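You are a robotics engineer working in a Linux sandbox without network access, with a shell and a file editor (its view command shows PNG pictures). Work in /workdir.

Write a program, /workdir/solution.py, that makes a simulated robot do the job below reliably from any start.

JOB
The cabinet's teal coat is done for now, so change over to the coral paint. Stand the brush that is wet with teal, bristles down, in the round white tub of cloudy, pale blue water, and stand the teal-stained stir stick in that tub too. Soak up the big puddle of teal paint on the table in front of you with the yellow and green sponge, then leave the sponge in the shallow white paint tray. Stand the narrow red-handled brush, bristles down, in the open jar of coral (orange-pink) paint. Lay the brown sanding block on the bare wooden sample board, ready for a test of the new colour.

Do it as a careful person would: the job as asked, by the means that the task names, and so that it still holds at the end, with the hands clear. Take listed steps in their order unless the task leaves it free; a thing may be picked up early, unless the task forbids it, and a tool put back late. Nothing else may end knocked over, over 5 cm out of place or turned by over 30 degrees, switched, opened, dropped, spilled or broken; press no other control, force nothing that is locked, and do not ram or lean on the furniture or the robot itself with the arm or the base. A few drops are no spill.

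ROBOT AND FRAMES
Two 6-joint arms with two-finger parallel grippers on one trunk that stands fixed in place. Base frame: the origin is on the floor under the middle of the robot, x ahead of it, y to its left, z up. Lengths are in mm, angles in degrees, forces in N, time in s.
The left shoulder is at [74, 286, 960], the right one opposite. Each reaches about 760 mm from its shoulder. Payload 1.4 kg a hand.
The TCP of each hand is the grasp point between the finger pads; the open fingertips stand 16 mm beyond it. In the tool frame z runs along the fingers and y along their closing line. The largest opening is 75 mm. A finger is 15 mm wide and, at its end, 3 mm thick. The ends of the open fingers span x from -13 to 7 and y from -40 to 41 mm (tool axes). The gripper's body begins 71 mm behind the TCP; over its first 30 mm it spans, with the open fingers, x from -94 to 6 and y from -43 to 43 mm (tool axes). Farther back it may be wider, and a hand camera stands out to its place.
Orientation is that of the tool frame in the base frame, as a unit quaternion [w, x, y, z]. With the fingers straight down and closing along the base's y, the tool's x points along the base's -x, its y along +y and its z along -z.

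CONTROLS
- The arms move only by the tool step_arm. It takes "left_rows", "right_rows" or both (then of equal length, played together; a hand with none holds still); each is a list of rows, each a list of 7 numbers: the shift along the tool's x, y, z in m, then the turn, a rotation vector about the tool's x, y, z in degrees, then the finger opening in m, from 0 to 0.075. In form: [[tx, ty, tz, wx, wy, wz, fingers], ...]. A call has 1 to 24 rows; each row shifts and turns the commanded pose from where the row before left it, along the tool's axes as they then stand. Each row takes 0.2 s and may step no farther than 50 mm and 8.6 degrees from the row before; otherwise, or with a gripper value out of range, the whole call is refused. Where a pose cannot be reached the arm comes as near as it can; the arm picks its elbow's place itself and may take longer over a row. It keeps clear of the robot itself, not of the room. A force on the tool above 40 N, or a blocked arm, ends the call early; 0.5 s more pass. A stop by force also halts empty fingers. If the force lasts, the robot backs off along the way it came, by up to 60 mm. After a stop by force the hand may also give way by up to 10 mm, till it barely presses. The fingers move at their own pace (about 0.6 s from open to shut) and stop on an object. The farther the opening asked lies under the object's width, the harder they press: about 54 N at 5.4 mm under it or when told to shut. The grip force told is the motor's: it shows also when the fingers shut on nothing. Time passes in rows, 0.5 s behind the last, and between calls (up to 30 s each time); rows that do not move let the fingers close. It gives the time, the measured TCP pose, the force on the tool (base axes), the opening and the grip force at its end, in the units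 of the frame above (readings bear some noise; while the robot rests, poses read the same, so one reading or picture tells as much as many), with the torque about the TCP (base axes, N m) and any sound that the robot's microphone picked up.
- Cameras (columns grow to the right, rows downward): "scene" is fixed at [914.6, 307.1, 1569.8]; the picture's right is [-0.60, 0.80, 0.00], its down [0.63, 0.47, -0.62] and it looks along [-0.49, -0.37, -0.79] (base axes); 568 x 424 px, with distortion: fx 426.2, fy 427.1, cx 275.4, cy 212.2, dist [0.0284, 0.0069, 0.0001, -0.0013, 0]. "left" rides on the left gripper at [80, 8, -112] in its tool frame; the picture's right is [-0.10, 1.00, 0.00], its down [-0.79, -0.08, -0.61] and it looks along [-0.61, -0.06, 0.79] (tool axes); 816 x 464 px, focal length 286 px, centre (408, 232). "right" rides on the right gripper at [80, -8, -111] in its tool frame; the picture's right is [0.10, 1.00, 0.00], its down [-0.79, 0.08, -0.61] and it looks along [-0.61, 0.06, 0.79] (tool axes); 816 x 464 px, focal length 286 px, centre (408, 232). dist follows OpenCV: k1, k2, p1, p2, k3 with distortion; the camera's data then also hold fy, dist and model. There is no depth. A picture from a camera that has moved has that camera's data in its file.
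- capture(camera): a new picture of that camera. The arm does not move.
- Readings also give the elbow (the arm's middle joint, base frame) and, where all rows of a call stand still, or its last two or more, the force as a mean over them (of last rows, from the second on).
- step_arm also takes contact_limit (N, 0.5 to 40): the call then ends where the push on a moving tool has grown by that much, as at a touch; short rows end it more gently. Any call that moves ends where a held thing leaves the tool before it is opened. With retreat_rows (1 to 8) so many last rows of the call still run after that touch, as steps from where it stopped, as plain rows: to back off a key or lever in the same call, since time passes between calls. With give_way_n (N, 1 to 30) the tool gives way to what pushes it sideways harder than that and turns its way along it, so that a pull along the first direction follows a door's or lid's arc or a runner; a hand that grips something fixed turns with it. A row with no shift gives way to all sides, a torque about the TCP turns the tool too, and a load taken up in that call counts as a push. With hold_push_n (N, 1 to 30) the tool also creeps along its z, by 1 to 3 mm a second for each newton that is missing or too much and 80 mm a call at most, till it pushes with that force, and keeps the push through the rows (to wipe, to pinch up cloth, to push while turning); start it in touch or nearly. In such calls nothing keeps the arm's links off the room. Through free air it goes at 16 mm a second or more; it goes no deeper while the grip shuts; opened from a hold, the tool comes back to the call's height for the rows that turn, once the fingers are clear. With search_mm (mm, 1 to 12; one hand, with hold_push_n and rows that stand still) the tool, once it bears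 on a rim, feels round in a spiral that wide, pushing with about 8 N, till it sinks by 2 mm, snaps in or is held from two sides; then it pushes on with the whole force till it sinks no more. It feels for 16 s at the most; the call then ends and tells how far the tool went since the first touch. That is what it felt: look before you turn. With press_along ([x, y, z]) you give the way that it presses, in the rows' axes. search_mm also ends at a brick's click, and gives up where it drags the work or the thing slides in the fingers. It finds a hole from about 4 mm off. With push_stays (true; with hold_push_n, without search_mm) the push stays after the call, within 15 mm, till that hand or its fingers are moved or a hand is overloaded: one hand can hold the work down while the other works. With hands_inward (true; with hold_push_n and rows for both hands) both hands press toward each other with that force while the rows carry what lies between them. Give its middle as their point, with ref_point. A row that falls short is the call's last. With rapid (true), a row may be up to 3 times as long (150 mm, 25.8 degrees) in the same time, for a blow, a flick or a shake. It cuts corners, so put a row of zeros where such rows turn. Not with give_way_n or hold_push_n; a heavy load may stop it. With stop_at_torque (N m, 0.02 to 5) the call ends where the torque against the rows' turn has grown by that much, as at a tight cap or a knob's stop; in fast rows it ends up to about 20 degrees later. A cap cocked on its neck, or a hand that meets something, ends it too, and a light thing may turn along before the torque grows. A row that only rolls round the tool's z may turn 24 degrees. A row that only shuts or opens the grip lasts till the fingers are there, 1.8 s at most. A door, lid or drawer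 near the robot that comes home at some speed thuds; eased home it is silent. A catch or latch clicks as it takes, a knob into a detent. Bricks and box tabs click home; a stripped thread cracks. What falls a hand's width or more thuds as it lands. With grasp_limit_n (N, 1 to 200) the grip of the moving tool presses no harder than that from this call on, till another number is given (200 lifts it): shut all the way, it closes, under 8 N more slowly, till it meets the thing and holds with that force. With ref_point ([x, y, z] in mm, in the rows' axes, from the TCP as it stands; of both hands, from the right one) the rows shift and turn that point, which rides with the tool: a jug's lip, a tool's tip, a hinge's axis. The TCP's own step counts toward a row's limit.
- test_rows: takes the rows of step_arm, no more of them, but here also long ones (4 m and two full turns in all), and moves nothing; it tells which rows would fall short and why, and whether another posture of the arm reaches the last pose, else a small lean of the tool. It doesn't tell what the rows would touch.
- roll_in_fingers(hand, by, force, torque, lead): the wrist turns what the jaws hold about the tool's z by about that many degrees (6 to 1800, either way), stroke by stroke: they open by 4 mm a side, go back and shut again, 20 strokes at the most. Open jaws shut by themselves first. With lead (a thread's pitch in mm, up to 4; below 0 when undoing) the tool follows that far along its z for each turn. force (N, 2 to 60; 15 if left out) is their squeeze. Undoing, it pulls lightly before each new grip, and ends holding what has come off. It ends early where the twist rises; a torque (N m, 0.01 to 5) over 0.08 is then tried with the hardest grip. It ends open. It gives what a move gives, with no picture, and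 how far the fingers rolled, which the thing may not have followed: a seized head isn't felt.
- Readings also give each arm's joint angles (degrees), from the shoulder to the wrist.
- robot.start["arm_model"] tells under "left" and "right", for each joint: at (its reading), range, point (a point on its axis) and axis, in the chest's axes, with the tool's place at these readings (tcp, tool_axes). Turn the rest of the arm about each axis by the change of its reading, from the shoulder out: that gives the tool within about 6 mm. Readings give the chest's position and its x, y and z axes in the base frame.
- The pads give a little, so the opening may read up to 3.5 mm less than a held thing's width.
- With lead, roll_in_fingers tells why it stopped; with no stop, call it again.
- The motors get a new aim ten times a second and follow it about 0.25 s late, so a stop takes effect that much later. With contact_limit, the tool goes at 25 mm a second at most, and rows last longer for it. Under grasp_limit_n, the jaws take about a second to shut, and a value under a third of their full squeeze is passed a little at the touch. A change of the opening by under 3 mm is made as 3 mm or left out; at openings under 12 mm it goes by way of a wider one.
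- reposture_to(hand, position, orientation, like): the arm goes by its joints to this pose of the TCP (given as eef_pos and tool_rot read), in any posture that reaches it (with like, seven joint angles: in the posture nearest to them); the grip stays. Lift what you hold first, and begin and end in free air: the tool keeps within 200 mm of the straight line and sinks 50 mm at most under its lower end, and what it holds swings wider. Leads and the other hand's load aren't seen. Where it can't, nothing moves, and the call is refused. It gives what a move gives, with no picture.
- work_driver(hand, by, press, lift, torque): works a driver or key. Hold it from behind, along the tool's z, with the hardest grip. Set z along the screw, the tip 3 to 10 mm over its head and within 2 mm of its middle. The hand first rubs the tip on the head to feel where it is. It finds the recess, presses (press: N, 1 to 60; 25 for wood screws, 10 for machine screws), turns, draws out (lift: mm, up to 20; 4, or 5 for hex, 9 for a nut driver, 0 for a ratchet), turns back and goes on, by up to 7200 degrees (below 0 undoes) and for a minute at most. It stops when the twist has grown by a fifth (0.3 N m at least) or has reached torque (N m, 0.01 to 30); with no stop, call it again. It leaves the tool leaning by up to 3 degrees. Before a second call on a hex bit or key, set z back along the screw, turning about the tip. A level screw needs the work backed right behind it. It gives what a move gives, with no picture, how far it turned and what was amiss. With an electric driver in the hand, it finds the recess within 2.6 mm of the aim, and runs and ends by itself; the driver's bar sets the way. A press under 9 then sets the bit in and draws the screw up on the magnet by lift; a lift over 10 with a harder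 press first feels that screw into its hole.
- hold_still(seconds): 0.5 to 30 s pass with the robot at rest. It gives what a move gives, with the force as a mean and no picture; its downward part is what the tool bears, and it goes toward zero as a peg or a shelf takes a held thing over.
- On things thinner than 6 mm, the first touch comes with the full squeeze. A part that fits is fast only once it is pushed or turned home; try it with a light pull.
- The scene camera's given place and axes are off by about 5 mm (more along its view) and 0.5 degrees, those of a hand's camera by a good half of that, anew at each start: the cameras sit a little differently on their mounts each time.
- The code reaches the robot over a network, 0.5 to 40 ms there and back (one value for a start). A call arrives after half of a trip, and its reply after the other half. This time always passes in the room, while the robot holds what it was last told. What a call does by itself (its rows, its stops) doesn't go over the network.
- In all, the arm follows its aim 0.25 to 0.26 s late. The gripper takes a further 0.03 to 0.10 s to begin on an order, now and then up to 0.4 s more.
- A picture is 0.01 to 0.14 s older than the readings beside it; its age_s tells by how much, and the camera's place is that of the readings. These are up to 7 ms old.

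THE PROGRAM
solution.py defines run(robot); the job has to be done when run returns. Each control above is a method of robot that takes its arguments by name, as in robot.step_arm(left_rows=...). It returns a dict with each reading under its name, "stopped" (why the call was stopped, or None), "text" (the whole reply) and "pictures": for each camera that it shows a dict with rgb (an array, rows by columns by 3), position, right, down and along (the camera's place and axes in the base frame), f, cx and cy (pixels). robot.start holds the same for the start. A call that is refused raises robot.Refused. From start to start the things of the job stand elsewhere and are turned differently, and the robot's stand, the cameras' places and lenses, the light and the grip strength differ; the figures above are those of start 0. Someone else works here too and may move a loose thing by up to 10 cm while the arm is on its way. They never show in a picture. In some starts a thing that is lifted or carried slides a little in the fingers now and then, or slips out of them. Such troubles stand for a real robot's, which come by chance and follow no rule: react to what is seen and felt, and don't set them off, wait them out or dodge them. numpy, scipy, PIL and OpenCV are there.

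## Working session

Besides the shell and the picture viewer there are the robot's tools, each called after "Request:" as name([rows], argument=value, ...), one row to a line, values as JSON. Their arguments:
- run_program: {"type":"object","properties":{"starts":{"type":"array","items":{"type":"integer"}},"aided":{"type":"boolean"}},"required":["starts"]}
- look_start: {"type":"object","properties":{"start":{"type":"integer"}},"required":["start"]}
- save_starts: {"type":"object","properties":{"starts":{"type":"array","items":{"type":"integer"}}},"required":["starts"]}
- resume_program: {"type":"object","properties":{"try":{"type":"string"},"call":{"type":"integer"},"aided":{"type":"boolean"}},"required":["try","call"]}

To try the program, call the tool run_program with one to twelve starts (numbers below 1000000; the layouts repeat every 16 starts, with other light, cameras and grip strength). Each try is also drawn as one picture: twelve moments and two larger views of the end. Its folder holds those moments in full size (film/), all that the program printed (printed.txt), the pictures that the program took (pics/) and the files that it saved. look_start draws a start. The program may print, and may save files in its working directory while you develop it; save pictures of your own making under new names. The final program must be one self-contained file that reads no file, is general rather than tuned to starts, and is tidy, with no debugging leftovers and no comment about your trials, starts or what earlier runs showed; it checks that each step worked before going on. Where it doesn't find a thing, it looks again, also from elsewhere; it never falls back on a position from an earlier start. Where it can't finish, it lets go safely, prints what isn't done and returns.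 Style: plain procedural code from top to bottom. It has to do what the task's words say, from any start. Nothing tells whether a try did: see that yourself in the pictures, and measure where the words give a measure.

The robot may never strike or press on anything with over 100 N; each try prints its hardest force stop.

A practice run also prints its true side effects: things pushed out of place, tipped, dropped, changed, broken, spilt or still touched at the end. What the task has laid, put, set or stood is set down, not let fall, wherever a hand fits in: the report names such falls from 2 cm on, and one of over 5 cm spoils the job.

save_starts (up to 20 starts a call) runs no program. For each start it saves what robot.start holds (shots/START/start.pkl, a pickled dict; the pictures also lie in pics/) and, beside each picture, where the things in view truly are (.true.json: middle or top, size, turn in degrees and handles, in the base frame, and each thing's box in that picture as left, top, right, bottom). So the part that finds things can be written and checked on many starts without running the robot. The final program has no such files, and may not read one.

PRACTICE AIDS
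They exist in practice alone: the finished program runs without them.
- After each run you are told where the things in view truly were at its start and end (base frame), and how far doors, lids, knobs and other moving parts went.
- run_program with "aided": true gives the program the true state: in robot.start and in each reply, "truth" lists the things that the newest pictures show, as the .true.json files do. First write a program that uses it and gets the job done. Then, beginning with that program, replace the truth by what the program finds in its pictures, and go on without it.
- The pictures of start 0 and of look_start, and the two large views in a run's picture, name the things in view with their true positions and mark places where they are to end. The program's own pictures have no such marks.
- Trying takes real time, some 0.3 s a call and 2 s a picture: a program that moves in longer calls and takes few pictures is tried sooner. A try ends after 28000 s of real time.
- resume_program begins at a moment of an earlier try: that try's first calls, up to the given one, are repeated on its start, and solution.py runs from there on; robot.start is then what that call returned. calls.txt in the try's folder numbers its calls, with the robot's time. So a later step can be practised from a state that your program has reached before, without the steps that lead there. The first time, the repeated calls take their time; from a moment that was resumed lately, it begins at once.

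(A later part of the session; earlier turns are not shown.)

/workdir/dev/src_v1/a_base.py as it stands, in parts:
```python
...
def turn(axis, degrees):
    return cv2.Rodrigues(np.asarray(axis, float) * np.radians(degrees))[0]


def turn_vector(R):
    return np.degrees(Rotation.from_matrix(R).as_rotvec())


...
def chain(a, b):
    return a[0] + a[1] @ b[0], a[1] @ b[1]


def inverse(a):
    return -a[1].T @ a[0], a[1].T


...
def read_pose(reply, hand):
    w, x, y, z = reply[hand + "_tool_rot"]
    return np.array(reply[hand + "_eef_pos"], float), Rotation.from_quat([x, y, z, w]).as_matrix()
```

View /workdir/runs/007_start3/film.png

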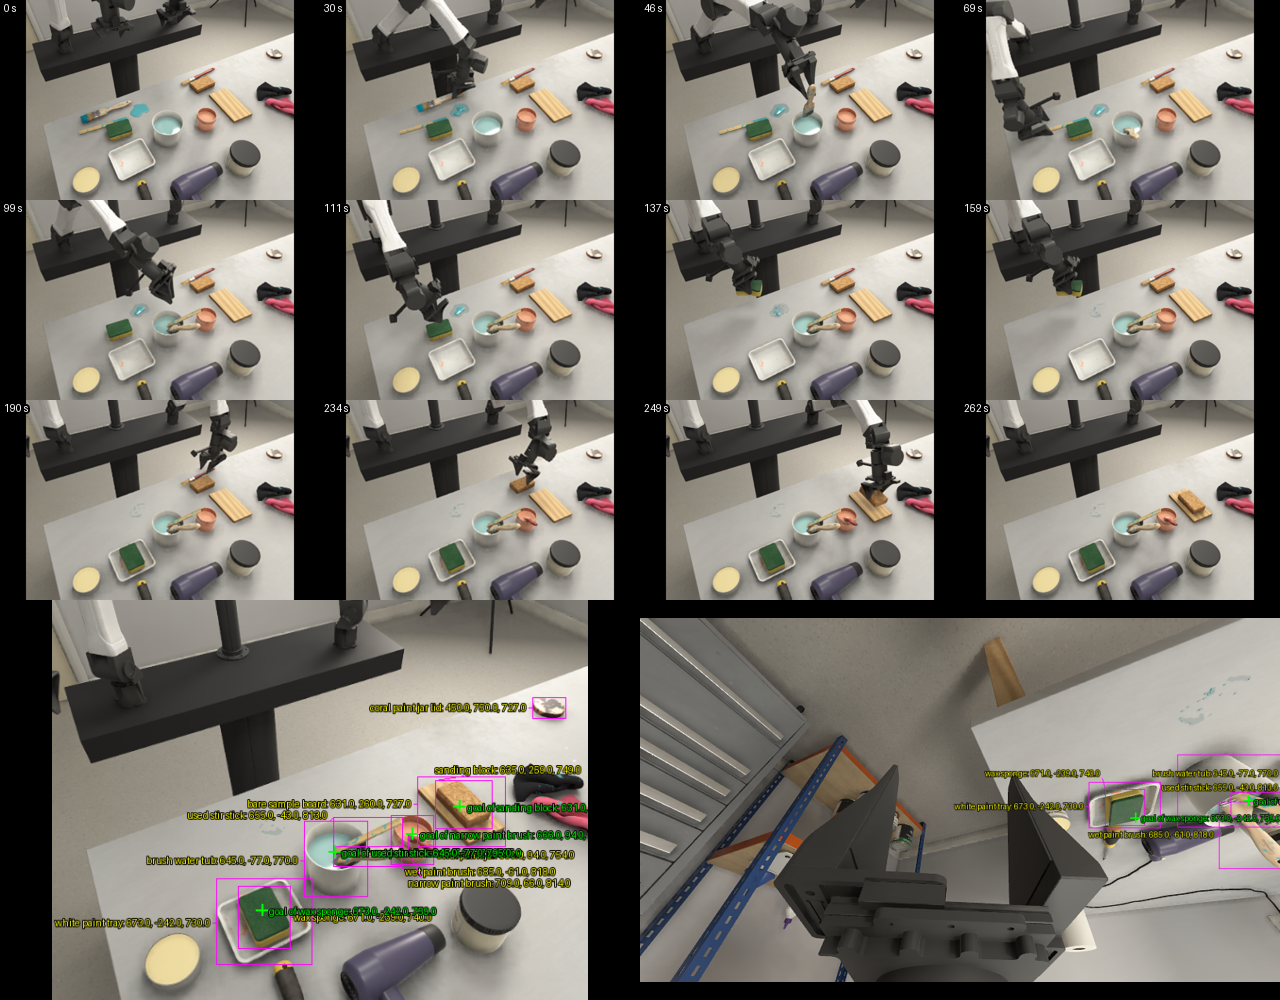

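```bash
cd /workdir; grep -n -A6 'STOP' runs/008_start13/log.txt | cut -c1-420 | head -40; echo; grep -n 'STOP' runs/008_start*/log.txt | cut -c1-260 | head -40
```

```text
60:   !!STOP call 40 stopped in row 7 (right hand): the held thing left the tool; the commanded pose is now the measured one | time: 70.5 left_eef_pos: [235.0, 465.4, 1000.3] left_tool_rot: [0.093, -0.279, 0.956, 0.006] left_ft_force: [2.1, 0.5, 0.3] left_moment: [0.0, 0.06, 0.04] left_opening: 74.9 left_finger_force: 0.1 left_joint angles: [-44.2, -6.2, 0.0, 105.0, 71.5, 85.7, -11.4] left_elbow: [53.8, 293.9, 1222.0
61-  #40 t70 line right to [ 478.1 -187.1  805.5] err [ 0.5  0.8 -1.3] 0.1deg F[ 1.  -0.3 -2. ] op 0.0/38N EST right c[ 478.8 -274.3  790.6] yaw -90 tilt 0 TRUE c[483.0, -271.0, 722.0] yaw -94.0 tilt 0 z [720.0, 724.0]
62-   #41 t70 search tub -> None TRUE c[675.0, -20.0, 770.0] yaw -130.0 tilt 0 z [720.0, 820.0]
63-  #41 t70 look right teah 0.05/0.3 spoe 1.00/0.5 samd 1.00/0.2 tubb 0.41/0.6 tray 0.98/0.4 stik 0.19/0.4
64-        stir stick d[0. 0. 0. 0. 0. 0.] EST right c[ 478.8 -274.3  790.5] yaw -90 tilt 0 TRUE c[483.0, -271.0, 722.0] yaw -94.0 tilt 0 z [720.0, 724.0]
65-  #42 t70 look scene teah 0.75/0.5 spoe 0.76/1.0 sank 1.00/1.0 samd 1.00/1.0 redh 1.00/1.0 tubb 0.75/1.0 corr 0.72/1.0 tray 1.00/1.0 stik 0.00/0.8
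66-        stir stick d[0. 0. 0. 0. 0. 0.] EST right c[ 478.8 -274.3  790.4] yaw -90 tilt 0 TRUE c[483.0, -271.0, 722.0] yaw -94.0 tilt 0 z [720.0, 724.0]
--
99:  !!STOP call 77 stopped in row 20 (right hand): the held thing left the tool; the commanded pose is now the measured one | time: 157.2 left_eef_pos: [234.9, 465.4, 1000.2] left_tool_rot: [0.091, -0.279, 0.956, 0.007] left_ft_force: [-0.1, -0.3, 0.9] left_moment: [0.04, -0.03, 0.02] left_opening: 74.9 left_finger_force: 0.1 left_joint angles: [-44.2, -6.2, 0.0, 105.0, 71.5, 85.7, -11.4] left_elbow: [53.8, 293.9, 1
100- #77 t157 line right 5 to [604.4  24.4 894.9] err [-114.7 -323.1  -99. ] 63.6deg F[-0.6  0.1 -0.1] op 0.0/40N EST right c[ 447.  -351.8  747.3] yaw -140 tilt 72 TRUE c[442.0, -355.0, 722.0] yaw -144.0 tilt 180 z [720.0, 724.0]
101- GOAL stir stick lean 13 tub est [676.  -16.4 720. ] TRUE c[672.0, -18.0, 770.0] yaw -130.0 tilt 0 z [720.0, 820.0]
102- #78 t158 set_grip right 60.0 -> 59.5 0N
103- RELEASED TRUE c[442.0, -355.0, 722.0] yaw -144.0 tilt 180 z [720.0, 724.0]
104- #80 t166 line right to [552.2  54.  897.9] err [0.3 0.1 3.1] 0.5deg F[-1.5 -3.2  0.5] op 59.5/0N 
105- BACK TRUE c[442.0, -355.0, 722.0] yaw -144.0 tilt 180 z [720.0, 724.0]

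runs/008_start1/log.txt:88:   !!STOP call 62 stopped in row 5 (right hand): the held thing left the tool; the commanded pose is now the measured one | time: 111.8 left_eef_pos: [225.4, 481.0, 998.1] left_tool_rot: [0.058, -0.243, 0.968, 0.034] left_ft_force: [
runs/008_start13/log.txt:60:   !!STOP call 40 stopped in row 7 (right hand): the held thing left the tool; the commanded pose is now the measured one | time: 70.5 left_eef_pos: [235.0, 465.4, 1000.3] left_tool_rot: [0.093, -0.279, 0.956, 0.006] left_ft_force: 
runs/008_start13/log.txt:99:  !!STOP call 77 stopped in row 20 (right hand): the held thing left the tool; the commanded pose is now the measured one | time: 157.2 left_eef_pos: [234.9, 465.4, 1000.2] left_tool_rot: [0.091, -0.279, 0.956, 0.007] left_ft_force:
runs/008_start14/log.txt:106:  !!STOP call 70 stopped in row 17 (right hand): the force on the tool passed its limit at 40 N (the readings are from after the stop); the commanded pose is now the measured one | time: 122.2 left_eef_pos: [238.4, 469.4, 1000.5] l
runs/008_start8/log.txt:57:   !!STOP call 43 stopped in row 1 (right hand): the force on the tool passed its limit at 40 N (the readings are from after the stop); the commanded pose is now the measured one | time: 71.6 left_eef_pos: [239.3, 470.5, 1001.4] left
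```

```bash
cd /workdir; sed -n 50,100p runs/008_start13/log.txt | cut -c1-330; echo ------; sed -n 84,96p runs/008_start1/log.txt | cut -c1-330
```

```text
  #32 t62 travel right to [ 478.3 -187.1  804.5] err [2.  1.3 0.7] 0.6deg F[-8.2 -4.5  0.3] op 74.9/0N 
   #33 t62 search tub -> None TRUE c[675.0, -20.0, 770.0] yaw -130.0 tilt 0 z [720.0, 820.0]
  #33 t62 look right teah 0.09/0.3 spoe 0.88/0.5 samd 1.00/0.2 tubb 0.44/0.6 corr 0.33/0.1 tray 0.94/0.4 stik 0.75/0.4
  #34 t64 line right to [ 477.9 -187.1  747.5] err [-0.7  0.6 -0.6] 0.2deg F[0.  0.5 1.2] op 74.9/0N 
  #35 t64 look right teah 0.00/0.3 spoe 0.93/0.2 tray 1.00/0.3 stik 0.71/0.3
  #36 t65 line right to [ 478.1 -187.1  747.5] err [ 0.9 -0.2 -0. ] 0.1deg F[-4.6 -2.   1.3] op 44.1/0N 
  #36 t65 settle right to [ 478.1 -187.1  747.5] err [ 0.9 -0.2 -0. ] 0.1deg F[-4.6 -2.   1.3] op 44.1/0N 
  #37 t67 line right 6 to [ 478.1 -187.1  733.5] err [-1.3  0.5  0.3] 0.3deg F[-1.7 -1.2  3.3] op 44.1/0N 
  #38 t67 settle right 2 to [ 478.1 -187.1  733.5] err [-0.3 -1.2  0.3] 0.1deg F[-5.1 -1.9  4.3] op 44.1/1N 
  #39 t69 set_grip right 0.0 -> 16.8 53N
   !!STOP call 40 stopped in row 7 (right hand): the held thing left the tool; the commanded pose is now the measured one | time: 70.5 left_eef_pos: [235.0, 465.4, 1000.3] left_tool_rot: [0.093, -0.279, 0.956, 0.006] left_ft_force: [2.1, 0.5, 0.3] left_moment: [0.0, 0.06, 0.04] left_opening: 74.9 left_finger_force: 0.1 left_join
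  #40 t70 line right to [ 478.1 -187.1  805.5] err [ 0.5  0.8 -1.3] 0.1deg F[ 1.  -0.3 -2. ] op 0.0/38N EST right c[ 478.8 -274.3  790.6] yaw -90 tilt 0 TRUE c[483.0, -271.0, 722.0] yaw -94.0 tilt 0 z [720.0, 724.0]
   #41 t70 search tub -> None TRUE c[675.0, -20.0, 770.0] yaw -130.0 tilt 0 z [720.0, 820.0]
  #41 t70 look right teah 0.05/0.3 spoe 1.00/0.5 samd 1.00/0.2 tubb 0.41/0.6 tray 0.98/0.4 stik 0.19/0.4
        stir stick d[0. 0. 0. 0. 0. 0.] EST right c[ 478.8 -274.3  790.5] yaw -90 tilt 0 TRUE c[483.0, -271.0, 722.0] yaw -94.0 tilt 0 z [720.0, 724.0]
  #42 t70 look scene teah 0.75/0.5 spoe 0.76/1.0 sank 1.00/1.0 samd 1.00/1.0 redh 1.00/1.0 tubb 0.75/1.0 corr 0.72/1.0 tray 1.00/1.0 stik 0.00/0.8
        stir stick d[0. 0. 0. 0. 0. 0.] EST right c[ 478.8 -274.3  790.4] yaw -90 tilt 0 TRUE c[483.0, -271.0, 722.0] yaw -94.0 tilt 0 z [720.0, 724.0]
 #42 t70 take right stir stick -> False grasp [-88.    0.   15.5] [ 2.1 -0.  -9.8]
  #43 t70 look scene teah 0.77/0.5 spoe 0.78/1.0 sank 1.00/1.0 samd 1.00/1.0 redh 1.00/1.0 tubb 0.75/1.0 corr 0.72/1.0 tray 1.00/1.0 stik 0.00/0.8
        stir stick d[0. 0. 0. 0. 0. 0.] EST right c[ 478.8 -274.3  790.4] yaw -90 tilt 0 TRUE c[483.0, -271.0, 722.0] yaw -94.0 tilt 0 z [720.0, 724.0]
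  #45 t80 travel right to [ 230. -470. 1000.] err [15.6 -5.5 52.9] 9.0deg F[ 1.1 -2.   1.1] op 0.0/38N EST right c[ 183.3 -445.3  996.9] yaw 154 tilt 30 TRUE c[483.0, -271.0, 722.0] yaw -94.0 tilt 0 z [720.0, 724.0]
   #46 t80 search stir stick -> (array([ 480.7, -265.4,  720. ]), -94) TRUE c[483.0, -271.0, 722.0] yaw -94.0 tilt 0 z [720.0, 724.0]
  #46 t80 look scene teah 0.80/0.5 spoe 0.79/1.0 sank 1.00/1.0 samd 1.00/1.0 redh 1.00/1.0 tubb 0.75/1.0 corr 0.72/1.0 tray 1.00/1.0 stik 0.80/0.7
 #46 t80 locate stir stick -> True
  #47 t87 travel right to [ 486.8 -177.6  804.5] err [ 28.1 -19.2  52.2] 10.0deg F[-5.6 -3.5 -0.1] op 74.9/0N 
  #48 t87 look right teah 0.00/0.1 spoe 1.00/0.5 samd 0.79/0.2 tubb 0.71/0.3 corr 0.75/0.3 tray 1.00/0.6 stik 0.85/0.7
  #49 t91 line right to [ 487.1 -178.5  747.5] err [ 28.9 -25.7  49.4] 9.8deg F[-5.5 -2.9  1. ] op 74.9/0N 
  #50 t91 look right spoe 1.00/0.5 tubb 0.61/0.4 corr 0.00/0.1 tray 0.96/0.5 stik 0.82/0.5
  #51 t94 line right to [ 487.4 -178.3  747.5] err [ 32.4 -25.7  52.5] 10.1deg F[1.  1.  1.4] op 44.1/0N 
  #54 t96 settle right to [ 487.4 -178.3  747.5] err [ 9.5 17.8 23.9] 3.5deg F[ 9.5  4.3 -2.5] op 44.1/0N 
  #55 t99 line right 6 to [ 487.4 -178.3  733.5] err [ 33.3 -30.3  51.1] 9.8deg F[-3.5 -1.3  0.8] op 44.1/0N 
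  #57 t100 settle right 2 to [ 487.4 -178.3  733.5] err [ 1.2 -4.7  9. ] 1.2deg F[ 0.4 -0.8  2.5] op 44.1/0N 
  #58 t102 set_grip right 0.0 -> 16.4 53N
  #59 t104 line right to [ 487.4 -178.3  805.5] err [ 26.  -17.5  49.8] 9.2deg F[ 6.4  2.1 -1.9] op 16.4/54N EST right c[ 512.1 -284.7  851.7] yaw -92 tilt 9 TRUE c[514.0, -284.0, 846.0] yaw -92.0 tilt 9 z [834.0, 858.0]
   #60 t104 search sponge -> (array([ 555.8, -279.7,  720. ]), 126) TRUE c[553.0, -278.0, 747.0] yaw None tilt None z 774.0
   #60 t104 search tub -> None TRUE c[672.0, -18.0, 770.0] yaw -130.0 tilt 0 z [720.0, 820.0]
  #60 t104 look right teah 0.00/0.3 spoe 0.45/0.7 samd 0.70/0.2 tubb 0.32/0.7 tray 1.00/0.6 stik 0.78/0.4
        stir stick d[ 0.1 -0.2 -1.2  0.2 -1.5  0.1] EST right c[ 511.5 -286.4  850.5] yaw -92 tilt 10 TRUE c[514.0, -284.0, 846.0] yaw -92.0 tilt 9 z [834.0, 858.0]
   #61 t104 search sponge -> (array([ 547.6, -281.5,  720. ]), 119) TRUE c[553.0, -278.0, 747.0] yaw None tilt None z 774.0
  #61 t104 look scene teah 0.00/0.5 spoe 0.91/1.0 sank 1.00/1.0 samd 1.00/1.0 redh 1.00/1.0 tubb 0.45/1.0 corr 0.72/1.0 tray 0.91/0.9 stik 0.80/0.8
        stir stick d[-5.1 -0.2 -3.7  0.2  1.6  0.1] EST right c[ 512.1 -281.5  847. ] yaw -92 tilt 8 TRUE c[514.0, -284.0, 846.0] yaw -92.0 tilt 9 z [834.0, 858.0]
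 #61 t104 take right stir stick -> True grasp [-88.    0.   15.5] [ 2.1 -0.  -9.8]
#61 t104 pick stir stick tub -> right
 #63 t112 travel right to [ 614.3   18.6 1028.8] err [-255.9 -213.3  -37.4] 85.8deg F[2.5 3.8 1.2] op 16.4/53N EST right c[ 325.5 -259.9  948.4] yaw -124 tilt 45 TRUE c[326.0, -262.0, 948.0] yaw -124.0 tilt 45 z [903.0, 993.0]
 #64 t112 look scene teah 0.00/0.5 spoe 0.92/1.0 sank 1.00/1.0 samd 1.00/1.0 redh 1.00/1.0 tubb 0.46/1.0 corr 0.72/1.0 tray 0.90/0.9 stik 0.71/0.7
        stir stick d[-5.9 -0.2 -2.7  0.5  1.   0.1] EST right c[ 325.  -259.4  949.4] yaw -124 tilt 45 TRUE c[326.0, -262.0, 948.0] yaw -124.0 tilt 45 z [903.0, 993.0]
 #66 t118 line right to [614.8  18.4 932.9] err [-258.6 -194.7   -3.7] 69.6deg F[ 1.3 -0.2  2. ] op 16.4/53N EST right c[ 329.  -231.6  872.6] yaw -126 tilt 57 TRUE c[331.0, -237.0, 872.0] yaw -126.0 tilt 58 z [806.0, 937.0]
 #68 t122 line right to [604.4  24.4 907.9] err [-298.8 -277.    85.8] 89.4deg F[1.7 0.8 1.5] op 16.4/53N EST right c[ 273.2 -319.3  954.8] yaw -123 tilt 43 TRUE c[273.0, -323.0, 952.0] yaw -123.0 tilt 43 z [911.0, 993.0]
 #71 t129 settle right to [604.4  24.4 907.9] err [-473.5 -645.2  435.6] 116.6deg F[-2.1  2.5 -6.3] op 16.4/53N EST right c[  53.9 -649.4 1359.8] yaw -168 tilt 59 TRUE c[47.0, -650.0, 1356.0] yaw -168.0 tilt 58 z [1319.0, 1392.0]
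  !!STOP call 77 stopped in row 20 (right hand): the held thing left the tool; the commanded pose is now the measured one | time: 157.2 left_eef_pos: [234.9, 465.4, 1000.2] left_tool_rot: [0.091, -0.279, 0.956, 0.007] left_ft_force: [-0.1, -0.3, 0.9] left_moment: [0.04, -0.03, 0.02] left_opening: 74.9 left_finger_force: 0.1 left
 #77 t157 line right 5 to [604.4  24.4 894.9] err [-114.7 -323.1  -99. ] 63.6deg F[-0.6  0.1 -0.1] op 0.0/40N EST right c[ 447.  -351.8  747.3] yaw -140 tilt 72 TRUE c[442.0, -355.0, 722.0] yaw -144.0 tilt 180 z [720.0, 724.0]
------
  #57 t100 settle right to [ 469.5 -240.5  746.6] err [  2.1 -39.2  12.7] 10.6deg F[-2.4  2.3 11.4] op 28.1/2N 
  #58 t103 line right 6 to [ 469.5 -240.5  732.6] err [ 31.2 -19.8  54.5] 9.0deg F[-2.2 -1.4  0.2] op 27.5/0N 
  #60 t104 settle right 2 to [ 469.5 -240.5  732.6] err [15.3 -7.6 19.8] 4.1deg F[-0.2 -1.7 12.5] op 27.5/0N 
  #61 t110 set_grip right 0.0 -> 0.0 3N
   !!STOP call 62 stopped in row 5 (right hand): the held thing left the tool; the commanded pose is now the measured one | time: 111.8 left_eef_pos: [225.4, 481.0, 998.1] left_tool_rot: [0.058, -0.243, 0.968, 0.034] left_ft_force: [0.1, 0.3, -0.1] left_moment: [-0.01, 0.01, 0.01] left_opening: 75.0 left_finger_force: 0.0 left_j
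  #62 t112 line right to [ 469.5 -240.5  804.6] err [ 29.1 -19.2  15. ] 10.7deg F[ 0.7  0.5 -0.3] op 0.0/0N EST right c[ 500.8 -304.1  813.3] yaw -89 tilt 10 TRUE c[476.0, -317.0, 722.0] yaw -87.0 tilt 0 z [720.0, 724.0]
   #63 t112 search sponge -> None TRUE c[513.0, -254.0, 738.0] yaw None tilt None z 756.0
  #63 t112 look right spoe 0.03/0.5 tubb 0.88/0.1 tray 0.94/0.9 stik 0.04/0.5
        stir stick d[0. 0. 0. 0. 0. 0.] EST right c[ 500.4 -304.2  812.8] yaw -89 tilt 10 TRUE c[476.0, -317.0, 722.0] yaw -87.0 tilt 0 z [720.0, 724.0]
   #64 t112 search sponge -> None TRUE c[513.0, -254.0, 738.0] yaw None tilt None z 756.0
  #64 t112 look scene teah 0.11/0.5 spoe 0.01/1.0 sank 1.00/1.0 samd 1.00/1.0 redh 0.99/1.0 tubb 0.69/1.0 corr 0.66/1.0 tray 1.00/1.0 stik 0.17/0.8
        stir stick d[0. 0. 0. 0. 0. 0.] EST right c[ 500.4 -304.2  812.8] yaw -89 tilt 10 TRUE c[476.0, -317.0, 722.0] yaw -87.0 tilt 0 z [720.0, 724.0]
 #64 t112 take right stir stick -> False grasp [-43.    0.   14.6] [ 3.7 -0.  -9.3]
```

```bash
cd /workdir; sed -n 46,66p runs/008_start8/log.txt | cut -c1-330; echo ------; sed -n 92,112p runs/008_start14/log.txt | cut -c1-330; cat dev/exp_lean.py
```

```text
 #30 t53 look scene teah 0.44/0.5 spoe 0.75/1.0 sank 0.90/0.8 samd 1.00/1.0 redh 0.98/1.0 tubb 0.67/1.0 corr 0.89/1.0 tray 1.00/1.0 stik 0.84/0.9
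#30 t53 put right teal brush tub -> True EST standing c[585.8 -74.8 836.1] yaw -7 tilt 99 TRUE c[588.0, -77.0, 818.0] yaw 5.0 tilt 135 z [732.0, 905.0]
  #31 t53 look scene teah 0.43/0.5 spoe 0.75/1.0 sank 0.93/0.8 samd 1.00/1.0 redh 0.99/1.0 tubb 0.64/1.0 corr 0.89/1.0 tray 1.00/1.0 stik 0.85/0.9
 #31 t53 locate stir stick -> True
  #33 t62 travel right to [ 482.8 -185.   804.5] err [-0.2  0.3  1.1] 0.1deg F[-6.3 -3.2  0.8] op 75.0/0N 
  #34 t62 look right teah 0.00/0.2 spoe 0.61/0.5 samd 0.96/0.2 tubb 0.57/0.8 tray 0.85/0.5 stik 0.72/0.4
  #35 t64 line right to [ 482.7 -183.8  747.5] err [8.  4.3 9.8] 2.4deg F[-0.6  0.4  3.8] op 75.0/0N 
  #36 t64 look right spoe 0.66/0.4 samd 1.00/0.1 tubb 0.56/0.4 tray 0.98/0.4 stik 0.75/0.4
  #37 t66 line right to [ 482.6 -183.9  747.5] err [ 8.   3.2 10.6] 1.9deg F[-2.3 -1.3  3.8] op 44.1/0N 
  #40 t68 settle right to [ 482.6 -183.9  747.5] err [5.2 3.1 8.4] 1.4deg F[-6.3 -1.7 11.1] op 44.1/0N 
  #41 t70 line right 6 to [ 482.6 -183.9  733.5] err [14.1  6.3 22.4] 3.7deg F[-3.2 -1.7  6.3] op 44.1/0N 
   !!STOP call 43 stopped in row 1 (right hand): the force on the tool passed its limit at 40 N (the readings are from after the stop); the commanded pose is now the measured one | time: 71.6 left_eef_pos: [239.3, 470.5, 1001.4] left_tool_rot: [0.104, -0.226, 0.968, 0.03] left_ft_force: [0.0, -0.8, -1.2] left_moment: [-0.01, 0.0
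  #43 t72 settle right 2 to [ 482.6 -183.9  733.5] err [7.3 4.9 4.1] 2.1deg F[-0.1 -0.8  1.2] op 43.9/0N 
  #44 t73 set_grip right 0.0 -> 16.8 55N
  #45 t75 line right to [ 482.6 -183.9  805.5] err [-1.7 -2.3 -3.1] 1.4deg F[-4.2 -1.4 -0.3] op 16.8/54N EST right c[ 480.4 -274.1  788.1] yaw -90 tilt 1 TRUE c[477.0, -287.0, 785.0] yaw -90.0 tilt 2 z [782.0, 789.0]
   #46 t75 search sponge -> (array([ 553.8, -251.6,  720. ]), 10) TRUE c[550.0, -260.0, 736.0] yaw None tilt None z 752.0
  #46 t75 look right teah 0.06/0.3 spoe 0.73/0.5 samd 0.52/0.2 tubb 0.70/0.9 tray 0.90/0.4 stik 0.77/0.4
        stir stick d[ 0.   0.3 -1.  -0.1 -1.1  0.2] EST right c[ 480.6 -273.8  787.8] yaw -90 tilt 1 TRUE c[477.0, -287.0, 785.0] yaw -90.0 tilt 2 z [782.0, 789.0]
  #47 t75 look scene teah 0.51/0.5 spoe 0.83/0.8 sank 0.93/0.8 samd 1.00/1.0 redh 0.98/1.0 tubb 0.52/1.0 corr 0.89/1.0 tray 1.00/1.0 stik 0.84/0.9
        stir stick d[ 4.7  0.4 -3.2 -0.1  0.5  0.2] EST right c[ 480.8 -278.6  785.1] yaw -90 tilt 2 TRUE c[477.0, -287.0, 785.0] yaw -90.0 tilt 2 z [782.0, 789.0]
 #47 t75 take right stir stick -> True grasp [-88.    0.   15.5] [ 2.1 -0.  -9.8]
------
  #59 t102 look right spoe 0.93/0.4 corr 0.50/0.2 tray 0.96/0.2 stik 0.78/0.3
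  #60 t104 line right to [ 433.9 -252.2  747.5] err [5.7 2.1 4.9] 1.1deg F[-1.5  0.3  2.5] op 34.2/0N 
  #63 t106 settle right to [ 433.9 -252.2  747.5] err [-0.4 -0.1  0. ] 0.2deg F[-0.6 -0.7 -2.7] op 34.2/0N 
  #64 t107 line right 6 to [ 433.9 -252.2  733.5] err [-0.5  0.3  0.5] 0.4deg F[-0.3 -0.8  2.1] op 34.2/0N 
  #64 t107 settle right 2 to [ 433.9 -252.2  733.5] err [-0.5  0.3  0.5] 0.4deg F[-0.3 -0.8  2.1] op 34.2/0N 
  #65 t108 set_grip right 0.0 -> 16.6 59N
  #66 t110 line right to [ 433.9 -252.2  805.5] err [-0.4 -1.4 -0.7] 0.5deg F[-0.7  0.  -2.1] op 16.6/59N EST right c[ 460.  -337.5  791.7] yaw -73 tilt 0 TRUE c[471.0, -335.0, 790.0] yaw -73.0 tilt 0 z [788.0, 792.0]
   #67 t110 search sponge -> (array([ 519.4, -279.3,  720. ]), 80) TRUE c[530.0, -277.0, 736.0] yaw None tilt None z 752.0
  #67 t110 look right spoe 0.96/0.4 samd 0.79/0.3 corr 1.00/0.6 tray 0.98/0.4 stik 0.81/0.4
        stir stick d[ 0.4  0.4 -0.3 -0.1 -0.3 -0.6] EST right c[ 459.6 -337.3  790. ] yaw -73 tilt 1 TRUE c[471.0, -335.0, 790.0] yaw -73.0 tilt 0 z [788.0, 792.0]
  #68 t110 look scene teah 0.06/0.5 spoe 0.98/0.9 sank 1.00/0.8 samd 0.99/1.0 redh 0.93/1.0 tubb 0.55/1.0 corr 1.00/1.0 tray 1.00/0.8 stik 0.79/0.9
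        stir stick d[ 1.   0.3 -0.1 -0.1  0.3 -0.7] EST right c[ 459.3 -338.2  790.5] yaw -73 tilt 0 TRUE c[471.0, -335.0, 790.0] yaw -73.0 tilt 0 z [788.0, 792.0]
 #68 t110 take right stir stick -> True grasp [-88.    0.   15.5] [ 2.1 -0.  -9.8]
#68 t110 pick stir stick tub -> right
  !!STOP call 70 stopped in row 17 (right hand): the force on the tool passed its limit at 40 N (the readings are from after the stop); the commanded pose is now the measured one | time: 122.2 left_eef_pos: [238.4, 469.4, 1000.5] left_tool_rot: [0.107, -0.287, 0.952, 0.014] left_ft_force: [-0.7, -0.2, -0.1] left_moment: [-0.04, 
 #70 t122 travel right to [ 659.8  -10.4 1037.9] err [-10.1  -3.1  26.8] 3.5deg F[-6.1 -3.6 -6. ] op 16.6/59N EST right c[676.3 -27.1 979.8] yaw -18 tilt 101 TRUE c[668.0, -36.0, 919.0] yaw -79.0 tilt 96 z [819.0, 1019.0]
 #71 t122 look scene teah 0.11/0.5 spoe 1.00/1.0 sank 1.00/0.8 samd 0.93/1.0 redh 0.91/1.0 tubb 0.49/1.0 corr 1.00/1.0 tray 1.00/0.8 stik 0.00/0.8
        stir stick d[ 0.9  0.3 -0.2 -0.1  0.2 -0.7] EST right c[676.3 -27.1 979.8] yaw -18 tilt 101 TRUE c[668.0, -36.0, 919.0] yaw -79.0 tilt 96 z [819.0, 1019.0]
 #72 t126 line right to [659.7 -10.4 942.9] err [ 1.4  1.5 25. ] 3.2deg F[2.7 2.8 1.5] op 16.6/59N EST right c[687.  -19.9 882.4] yaw -13 tilt 100 TRUE c[697.0, -15.0, 879.0] yaw -19.0 tilt 97 z [780.0, 979.0]
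 #73 t127 line right to [646.8  -3.  917.9] err [ 0.5  0.9 13.7] 1.6deg F[2.5 1.8 0.9] op 16.6/59N EST right c[671.3 -15.  845.8] yaw -22 tilt 99 TRUE c[683.0, -13.0, 843.0] yaw -33.0 tilt 97 z [743.0, 942.0]
 #76 t130 settle right to [646.8  -3.  917.9] err [ 1.3  0.8 -1.4] 0.8deg F[-7.6 -6.8  1. ] op 16.6/59N EST right c[670.9 -15.9 830.5] yaw -26 tilt 99 TRUE c[682.0, -12.0, 828.0] yaw -39.0 tilt 96 z [729.0, 928.0]

_LEAN={}
def stand_goals(world, name, vessel):
    (radius, floor), middle = VESSEL[vessel], pose_of(world, vessel)[0]
    length, width, height = SIZE[name]
    found = []
    for toward, spin in itertools.product(range(0, 360, 15), (0,180) if _LEAN[name]<25 else range(0,360,30)):
        across, along = np.abs(turn(Z,spin)[:2,:2])@[width/2*0.85,height/2]
        lean = _LEAN[name]
        R = turn(Z, toward) @ turn(Y, 90 + lean) @ turn(X, spin)
        out = np.sqrt(radius**2-across**2) - along/np.cos(np.radians(lean)) - (SIZE[vessel][2]-floor-along*np.sin(np.radians(lean)))*np.tan(np.radians(lean)) - 2
        tip = middle + out*heading(toward) + (floor + along * np.sin(np.radians(lean))) * Z
        pose=(tip - R @ [length / 2, 0, height / 2], R)
        cost=0.6 * abs(np.sin(np.radians(spin)))
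        if name==WET: cost+=1.5*abs(np.cos(np.radians(toward-bearing(middle-arm_base('right'))-130))-1)*0.5
        if name==STICK: cost+=5*np.exp(-gap(thing_balls(name,pose),{WET:pose_of(world,WET)})/8)
        found.append((cost, pose))
    return found
def release_opening(name): return 60.0
def put(world, hand, name, target):
    grasp = inverse(anchored(world, name))
    goal = best_goal(world, hand, name, grasp, goals_for(world, name, target), target)[1]
    relative = chain(inverse(pose_of(world, target)), goal)
    tip=carry(goal,[SIZE[name][0]/2,0,5]);inward=(pose_of(world,target)[0]-tip)*[1,1,0]
    inward=inward*(0.4 if _LEAN[name]<25 else 1)
    travel(world, hand, shifted(chain(goal, grasp), hover(name, target) * Z+inward))
    look(world, "scene")
    goal = chain(pose_of(world, target), relative)
    tool = chain(goal, inverse(anchored(world, name)))
    line(world, hand, shifted(tool, 35 * Z+inward))
    line(world, hand, shifted(tool, 10 * Z))
    settle(world, hand, shifted(tool, 10 * Z))
    line(world, hand, shifted(tool, -3 * Z), 5)
    _log('GOAL',name,'lean',_LEAN[name],'tub est',pose_of(world,target)[0],_tr(target))
    set_grip(world, hand, release_opening(name))
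    _log('RELEASED',_tr(name))
    note(world, name, "standing", goal, np.array([5.0, 8, 8, 15, 8, 8]))
    line(world, hand, shifted(tool, -60 * tool[1][:, 2]))
    _log('BACK',_tr(name))
    park(world, hand)
    look(world, "scene")
    return True
def run(robot):
    k=int(abs(robot.start['left_eef_pos'][0])*10)%3
    _LEAN.update({WET:(9,13,17)[k],STICK:(13,17,9)[k],NARROW:(9,13,36)[int(abs(robot.start['left_eef_pos'][1])*10)%3]})
    world = new_world(robot)
    look(world, "scene", robot.start["pictures"]["scene"], missing(world))
    map_clutter(world)
    for hand in SIDE:
        look(world, hand, robot.start["pictures"][hand], missing(world))
    for hand in SIDE:
        park(world, hand)
    for name, target in ((WET, TUB), (STICK, TUB), (NARROW, JAR)):
        hand = pick(world, name, target)
        if hand:
            put(world, hand, name, target)
    robot.hold_still(seconds=20);robot.capture(camera='scene')
    for n in LONG: _log('FINAL',n,_LEAN[n],_tr(n))
```

```bash
cd /workdir; export OMP_NUM_THREADS=1; cat > dev/t_stop.py <<'E'
exec(open('/workdir/dev/lib.py').read())
st,calls=pickle.load(open(f'/workdir/runs/{sys.argv[1]}/log.pkl','rb'))
n0=int(sys.argv[2]);h='right'
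def rel(rows):
    p=(np.zeros(3),np.eye(3))
    for r in rows: p=chain(p,(np.array(r[:3])*1000,turn(np.array(r[3:6]),1.0)))
    return p
k,kw,r=calls[n0-1]
print(k,len(kw[h+'_rows']),{a:b for a,b in kw.items() if 'rows' not in a});print(r['text'])
M=read_pose(r,h);print('measured at stop',M[0])
prev=[c for c in calls[:n0-1] if c[0]=='step_arm'][-1][2];print('before',read_pose(prev,h)[0], 'rows would end at',chain(read_pose(prev,h),rel(kw[h+'_rows']))[0])
acc=(np.zeros(3),np.eye(3))
for i in range(n0,min(n0+int(sys.argv[3]),len(calls))):
    k,kw,r=calls[i]
    if k=='step_arm' and h+'_rows' in kw:
        acc=chain(acc,rel(kw[h+'_rows']))
        C=chain(read_pose(r,h),inverse(acc))
        print(i+1,len(kw[h+'_rows']),'implied command at stop',C[0],'turn vs measured',turn_vector(M[1].T@C[1]),r['stopped'],[l for l in r['text'].split('\n') if 'short' in l or 'reach' in l])
    elif k=='capture': print(i+1,'capture',read_pose(r,h)[0] if h+'_eef_pos' in r else None)
E
python dev/t_stop.py 008_start13 40 14; python dev/t_stop.py 008_start14 70 10;  python dev/t_stop.py 008_start8 43 10; grep -n STOP -B1 -A1 runs/008_start1/log.txt | cut -c1-200; sed -n 30,84p runs/008_start1/log.txt | grep -v '^     ' | cut -c1-200
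```

```text
step_arm 7 {}
time: 70.5
left_eef_pos: [235.0, 465.4, 1000.3]
left_tool_rot: [0.093, -0.279, 0.956, 0.006]
left_ft_force: [2.1, 0.5, 0.3]
left_moment: [0.0, 0.06, 0.04]
left_opening: 74.9
left_finger_force: 0.1
left_joint angles: [-44.2, -6.2, 0.0, 105.0, 71.5, 85.7, -11.4]
left_elbow: [53.8, 293.9, 1222.0]
right_eef_pos: [477.4, -190.8, 807.6]
right_tool_rot: [-0.07, -0.686, 0.719, -0.081]
right_ft_force: [1.0, -0.3, -2.0]
right_moment: [0.02, -0.02, 0.02]
right_opening: 0.0
right_finger_force: 37.9
right_joint angles: [24.2, 51.9, 0.0, 72.3, 60.4, 101.5, -62.7]
right_elbow: [268.1, -207.1, 1123.0]
right joints allow a turn about the tool's z of: [190.0, -50.0]
chest position: [-0.1, -0.2, 960.1]
chest axes: [[1.0, 0.0, 0.0], [0.0, 1.0, 0.0], [0.0, 0.0, 1.0]]
stopped in row 7 (right hand): the held thing left the tool; the commanded pose is now the measured one
measured at stop [ 477.4 -190.8  807.6]
before [ 476.3 -192.   737.7] rows would end at [ 480.9 -189.   823.7]
41 capture None
42 capture None
43 capture None
44 24 implied command at stop [ 503.7 -213.6  858.2] turn vs measured [ 7.3  7.3 -1. ] None ['right hand out of reach, approached as far as the arm can: row 22 (row 22: joint 4 at its end (1 is at the shoulder); short by 13.0 mm and 3.0 degrees)']
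45 8 implied command at stop [ 503.4 -209.5  861.2] turn vs measured [ 7.1  6.6 -0.9] None []
46 capture None
47 24 implied command at stop [ 502.3 -211.9  862.6] turn vs measured [ 7.2  6.1 -0. ] None []
48 capture None
49 12 implied command at stop [ 503.4 -209.5  864.5] turn vs measured [ 7.5  7.  -1.1] None []
50 capture None
51 8 implied command at stop [ 505.8 -210.   867.1] turn vs measured [ 8.3  6.7 -1. ] None []
52 2 implied command at stop [ 517.2 -206.   886. ] turn vs measured [12.9  4.2  0.9] None []
53 1 implied command at stop [ 510.6 -208.6  872.4] turn vs measured [10.9  5.8  0.4] None []
54 2 implied command at stop [ 503.5 -215.   853.2] turn vs measured [ 6.7  7.1 -0.9] None []
step_arm 17 {}
time: 122.2
left_eef_pos: [238.4, 469.4, 1000.5]
left_tool_rot: [0.107, -0.287, 0.952, 0.014]
left_ft_force: [-0.7, -0.2, -0.1]
left_moment: [-0.04, 0.02, 0.02]
left_opening: 74.9
left_finger_force: 0.2
left_joint angles: [-44.5, -6.9, 0.0, 105.5, 69.7, 85.8, -10.5]
left_elbow: [52.0, 292.0, 1222.0]
right_eef_pos: [656.2, -6.2, 1078.8]
right_tool_rot: [0.695, 0.228, 0.67, -0.126]
right_ft_force: [-6.1, -3.6, -6.0]
right_moment: [0.04, -0.09, -0.1]
right_opening: 16.6
right_finger_force: 58.8
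right_joint angles: [39.5, 64.9, 0.0, 27.1, -1.7, 158.5, 8.8]
right_elbow: [260.0, -135.0, 1072.2]
right joints allow a turn about the tool's z of: [100.0, 0.0]
chest position: [0.0, 0.1, 960.0]
chest axes: [[1.0, 0.0, 0.0], [0.0, 1.0, 0.0], [0.0, 0.0, 1.0]]
stops so far: 1, the hardest at 40 N
stopped in row 17 (right hand): the force on the tool passed its limit at 40 N (the readings are from after the stop); the commanded pose is now the measured one
measured at stop [ 656.2   -6.2 1078.8]
before [ 563.4  -96.8 1126.3] rows would end at [ 668.6   -5.4 1049.6]
71 capture None
72 12 implied command at stop [ 650.1   -9.3 1114.2] turn vs measured [-1.2 -0.9  3.2] None []
73 6 implied command at stop [ 655.6   -9.2 1102.8] turn vs measured [-1.3 -0.2  1.7] None []
74 1 implied command at stop [ 653.2  -10.9 1106.4] turn vs measured [-1.  -0.5  2.5] None []
75 1 implied command at stop [ 651.2   -8.6 1106.5] turn vs measured [-0.9 -0.7  2.2] None []
76 1 implied command at stop [ 652.6  -10.1 1105.1] turn vs measured [-1.1 -0.3  2.5] None []
77 4 implied command at stop [ 655.6   -8.3 1100.5] turn vs measured [-1.  -0.2  1.9] None []
78 2 implied command at stop [ 655.4   -8.8 1098.3] turn vs measured [-1.1 -0.3  1.8] None []
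79 7 implied command at stop [ 658.3   -9.9 1089.7] turn vs measured [-0.8 -0.1  0.9] None []
80 24 implied command at stop [ 661.4   -9.7 1101. ] turn vs measured [-0.8 -0.9  1.9] None []
step_arm 1 {}
time: 71.6
left_eef_pos: [239.3, 470.5, 1001.4]
left_tool_rot: [0.104, -0.226, 0.968, 0.03]
left_ft_force: [0.0, -0.8, -1.2]
left_moment: [-0.01, 0.02, 0.0]
left_opening: 75.0
left_finger_force: 0.0
left_joint angles: [-42.7, -7.1, 0.0, 105.4, 69.6, 87.0, -16.2]
left_elbow: [50.9, 291.1, 1222.0]
right_eef_pos: [489.5, -186.5, 741.9]
right_tool_rot: [0.083, 0.716, -0.685, 0.108]
right_ft_force: [-0.1, -0.8, 1.2]
right_moment: [0.07, 0.0, -0.03]
right_opening: 43.9
right_finger_force: 0.0
right_joint angles: [25.4, 61.4, 0.0, 71.4, 51.9, 105.0, -66.4]
right_elbow: [287.0, -192.2, 1086.0]
right joints allow a turn about the tool's z of: [190.0, -50.0]
the right forearm leant on something, up to 19 N
chest position: [-0.0, -0.1, 959.9]
chest axes: [[1.0, 0.0, 0.0], [0.0, 1.0, 0.0], [0.0, 0.0, 1.0]]
stops so far: 1, the hardest at 40 N
stopped in row 1 (right hand): the force on the tool passed its limit at 40 N (the readings are from after the stop); the commanded pose is now the measured one
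measured at stop [ 489.5 -186.5  741.9]
before [ 495.4 -185.3  759.2] rows would end at [ 483.1 -190.   737.3]
44 2 implied command at stop [ 487.9 -186.4  742.1] turn vs measured [-0.6 -0.3 -0.1] None []
45 7 implied command at stop [ 483.  -189.8  731.9] turn vs measured [-1.7  0.1 -0.3] None []
46 capture None
47 capture None
48 24 implied command at stop [ 483.1 -190.1  733.1] turn vs measured [-1.9 -0.2 -0.1] None []
49 13 implied command at stop [ 490.9 -187.9  745.7] turn vs measured [-0.2 -0.6  0.6] None []
50 capture None
51 9 implied command at stop [ 490.  -190.   746.5] turn vs measured [-0.5 -0.4  0.8] None []
52 3 implied command at stop [ 489.6 -185.6  745.9] turn vs measured [-0.6 -0.5  0.7] None []
53 1 implied command at stop [ 483.2 -186.9  736.4] turn vs measured [-1.8 -0.8  0.2] None []
87-  #61 t110 set_grip right 0.0 -> 0.0 3N
88:   !!STOP call 62 stopped in row 5 (right hand): the held thing left the tool; the commanded pose is now the measured one | time: 111.8 left_eef_pos: [225.4, 481.0, 998.1] left_tool_rot: [0.058, -0
89-  #62 t112 line right to [ 469.5 -240.5  804.6] err [ 29.1 -19.2  15. ] 10.7deg F[ 0.7  0.5 -0.3] op 0.0/0N EST right c[ 500.8 -304.1  813.3] yaw -89 tilt 10 TRUE c[476.0, -317.0, 722.0] yaw -87.0 
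 #17 t30 take right teal brush -> True grasp [-50.    0.   15.5] [ 2.1 -0.  -9.8]
#17 t30 pick teal brush tub -> right
 #19 t39 travel right to [ 588.7  -49.2 1010.4] err [ -2.   -1.7 -14.1] 2.0deg F[-4.9 -2.8  2. ] op 23.1/53N EST right c[605.6 -52.7 951. ] yaw -6 tilt 101 TRUE c[613.0, -48.0, 948.0] yaw -7.0 tilt 10
 #20 t39 look scene teah 0.49/0.8 spoe 1.00/0.9 sank 0.99/1.0 samd 1.00/1.0 redh 0.96/1.0 tubb 0.83/1.0 corr 0.50/0.5 tray 1.00/1.0 stik 0.82/0.9
 #21 t42 line right to [587.1 -49.3 915.6] err [-1.9  0.9 -4.5] 1.0deg F[-0.7 -1.   0.7] op 23.1/53N EST right c[605.5 -49.  865.8] yaw -2 tilt 102 TRUE c[611.0, -47.0, 862.0] yaw -3.0 tilt 102 z [749
 #22 t43 line right to [580.  -49.3 890.6] err [-1.7 -1.3 -3.6] 0.9deg F[ 0.5 -1.   2.1] op 23.1/54N EST right c[598.8 -51.5 841.8] yaw -3 tilt 102 TRUE c[606.0, -52.0, 839.0] yaw -4.0 tilt 102 z [726
 #24 t44 settle right to [580.  -49.3 890.6] err [0.5 0.4 1. ] 0.2deg F[-1.6 -0.4 -0.8] op 23.1/52N EST right c[601.6 -49.1 846.7] yaw 0 tilt 103 TRUE c[609.0, -49.0, 843.0] yaw -1.0 tilt 103 z [730.0
 #25 t46 line right 5 to [580.  -49.3 877.6] err [1.5 1.5 5.1] 1.1deg F[-1.5 -2.4  3.3] op 23.1/53N EST right c[603.2 -47.7 838.1] yaw 2 tilt 104 TRUE c[610.0, -48.0, 836.0] yaw 1.0 tilt 103 z [723.0,
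 GOAL teal brush lean 13 tub est [646.4 -49.6 720. ] TRUE c[653.0, -48.0, 770.0] yaw 176.0 tilt 0 z [720.0, 820.0]
 #26 t47 set_grip right 60.0 -> 60.1 0N
 RELEASED TRUE c[611.0, -48.0, 818.0] yaw 0.0 tilt 135 z [733.0, 903.0]
 #27 t49 line right to [520.  -49.7 879.8] err [-1.6 -1.1 -2.6] 0.3deg F[ 2.7  1.2 -3.1] op 60.1/0N 
 BACK TRUE c[611.0, -48.0, 818.0] yaw 0.0 tilt 135 z [733.0, 903.0]
 #29 t56 travel right to [ 230. -470. 1000.] err [-0.   2.4 -2.8] 1.0deg F[ 2.1 -1.8 -0.4] op 60.1/0N 
 #30 t56 look scene teah 0.40/0.5 spoe 1.00/1.0 sank 1.00/1.0 samd 1.00/1.0 redh 0.99/1.0 tubb 0.63/1.0 corr 0.71/1.0 tray 1.00/0.9 stik 0.82/0.9
#30 t56 put right teal brush tub -> True EST standing c[599.1 -54.  834.7] yaw -0 tilt 105 TRUE c[611.0, -48.0, 818.0] yaw 0.0 tilt 135 z [733.0, 903.0]
  #31 t56 look scene teah 0.41/0.4 spoe 1.00/1.0 sank 1.00/1.0 samd 1.00/1.0 redh 0.99/1.0 tubb 0.63/1.0 corr 0.68/1.0 tray 1.00/0.9 stik 0.81/0.9
 #31 t56 locate stir stick -> True
  #32 t63 travel right to [ 471.9 -191.3  804.5] err [1.3 2.4 1. ] 0.7deg F[-3.7 -2.   0.8] op 75.0/0N 
   #33 t63 search tub -> None TRUE c[653.0, -48.0, 770.0] yaw 176.0 tilt 0 z [720.0, 820.0]
  #33 t63 look right teah 0.04/0.2 spoe 1.00/0.4 tubb 0.53/0.9 tray 0.96/0.5 stik 0.82/0.4
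  #34 t66 line right to [ 471.7 -190.9  747.5] err [1.5 0.1 6.4] 0.5deg F[-6.1 -2.4  4.6] op 75.0/0N 
  #35 t66 look right teah 0.00/0.1 spoe 0.89/0.3 tray 0.89/0.3 stik 0.82/0.4
  #36 t67 line right to [ 471.6 -191.3  747.5] err [6.2 3.5 5.8] 1.9deg F[-0.4  0.7  3.7] op 27.5/0N 
  #38 t69 settle right to [ 471.6 -191.3  747.5] err [-0.8  0.3  0.6] 0.2deg F[-0.4  0.8  4.7] op 27.5/0N 
  #39 t70 line right 6 to [ 471.6 -191.3  733.5] err [ 6.6  4.3 11.4] 1.9deg F[-3.9 -0.1  6.3] op 27.5/0N 
  #41 t72 settle right 2 to [ 471.6 -191.3  733.5] err [3.8 5.2 4. ] 1.4deg F[4. 5. 8.] op 27.5/0N 
  #42 t73 set_grip right 0.0 -> 0.0 41N
  #43 t75 line right to [ 471.6 -191.3  805.5] err [-0.1 -0.2  0.6] 0.3deg F[-0.1  0.5 -2. ] op 0.0/41N EST right c[ 470.7 -279.5  792.8] yaw -91 tilt 0 TRUE c[479.0, -284.0, 722.0] yaw -91.0 tilt 0 z
   #44 t75 search sponge -> None TRUE c[518.0, -210.0, 769.0] yaw None tilt None z 817.0
   #44 t75 search tub -> None TRUE c[653.0, -48.0, 770.0] yaw 176.0 tilt 0 z [720.0, 820.0]
  #44 t75 look right teah 0.00/0.2 spoe 0.01/1.0 tubb 0.46/0.7 tray 0.94/0.4 stik 0.21/0.4
   #45 t75 search sponge -> None TRUE c[518.0, -210.0, 769.0] yaw None tilt None z 817.0
  #45 t75 look scene teah 0.10/0.5 spoe 0.00/1.0 sank 0.99/1.0 samd 1.00/1.0 redh 0.99/1.0 tubb 0.68/1.0 corr 0.63/1.0 tray 1.00/1.0 stik 0.00/0.9
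 #45 t75 take right stir stick -> False grasp [-88.    0.   15.5] [ 2.1 -0.  -9.8]
   #46 t75 search sponge -> None TRUE c[518.0, -210.0, 769.0] yaw None tilt None z 817.0
  #46 t75 look scene teah 0.11/0.5 spoe 0.00/1.0 sank 0.99/1.0 samd 1.00/1.0 redh 0.99/1.0 tubb 0.69/1.0 corr 0.61/1.0 tray 1.00/1.0 stik 0.00/0.9
  #48 t84 travel right to [ 230. -470. 1000.] err [10.9 -1.9 50. ] 7.9deg F[ 1.9 -2.8  2.7] op 0.0/40N EST right c[ 177.9 -440.9  995.4] yaw 153 tilt 29 TRUE c[479.0, -284.0, 722.0] yaw -91.0 tilt 0 z
   #49 t84 search sponge -> None TRUE c[518.0, -210.0, 769.0] yaw None tilt None z 817.0
   #49 t84 search stir stick -> (array([ 468.7, -284.1,  720. ]), -91) TRUE c[479.0, -284.0, 722.0] yaw -91.0 tilt 0 z [720.0, 724.0]
  #49 t84 look scene teah 0.07/0.5 spoe 0.00/1.0 sank 1.00/1.0 samd 1.00/1.0 redh 0.99/1.0 tubb 0.70/1.0 corr 0.68/1.0 tray 1.00/1.0 stik 0.75/0.9
 #49 t84 locate stir stick -> True
  #50 t92 travel right to [ 469.6 -241.1  803.6] err [ 25.5 -12.6  55.6] 9.1deg F[-8.2 -3.   0.6] op 75.0/0N 
   #51 t92 search sponge -> None TRUE c[518.0, -210.0, 769.0] yaw None tilt None z 817.0
  #51 t92 look right spoe 0.00/0.9 tubb 0.65/0.5 tray 0.92/0.6 stik 0.77/1.0
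  #52 t95 line right to [ 469.7 -241.2  746.6] err [ 32.3 -18.9  59.9] 10.1deg F[-0.2 -0.2  2.4] op 75.0/0N 
   #53 t95 search sponge -> None TRUE c[519.0, -209.0, 767.0] yaw None tilt None z 817.0
  #53 t95 look right spoe 0.00/0.8 tray 0.95/0.7 stik 0.77/0.9
  #54 t98 line right to [ 469.5 -240.5  746.6] err [ 29.5 -21.6  62.7] 10.1deg F[-7.  -2.2  4.3] op 27.9/3N 
  #57 t100 settle right to [ 469.5 -240.5  746.6] err [  2.1 -39.2  12.7] 10.6deg F[-2.4  2.3 11.4] op 28.1/2N 
```

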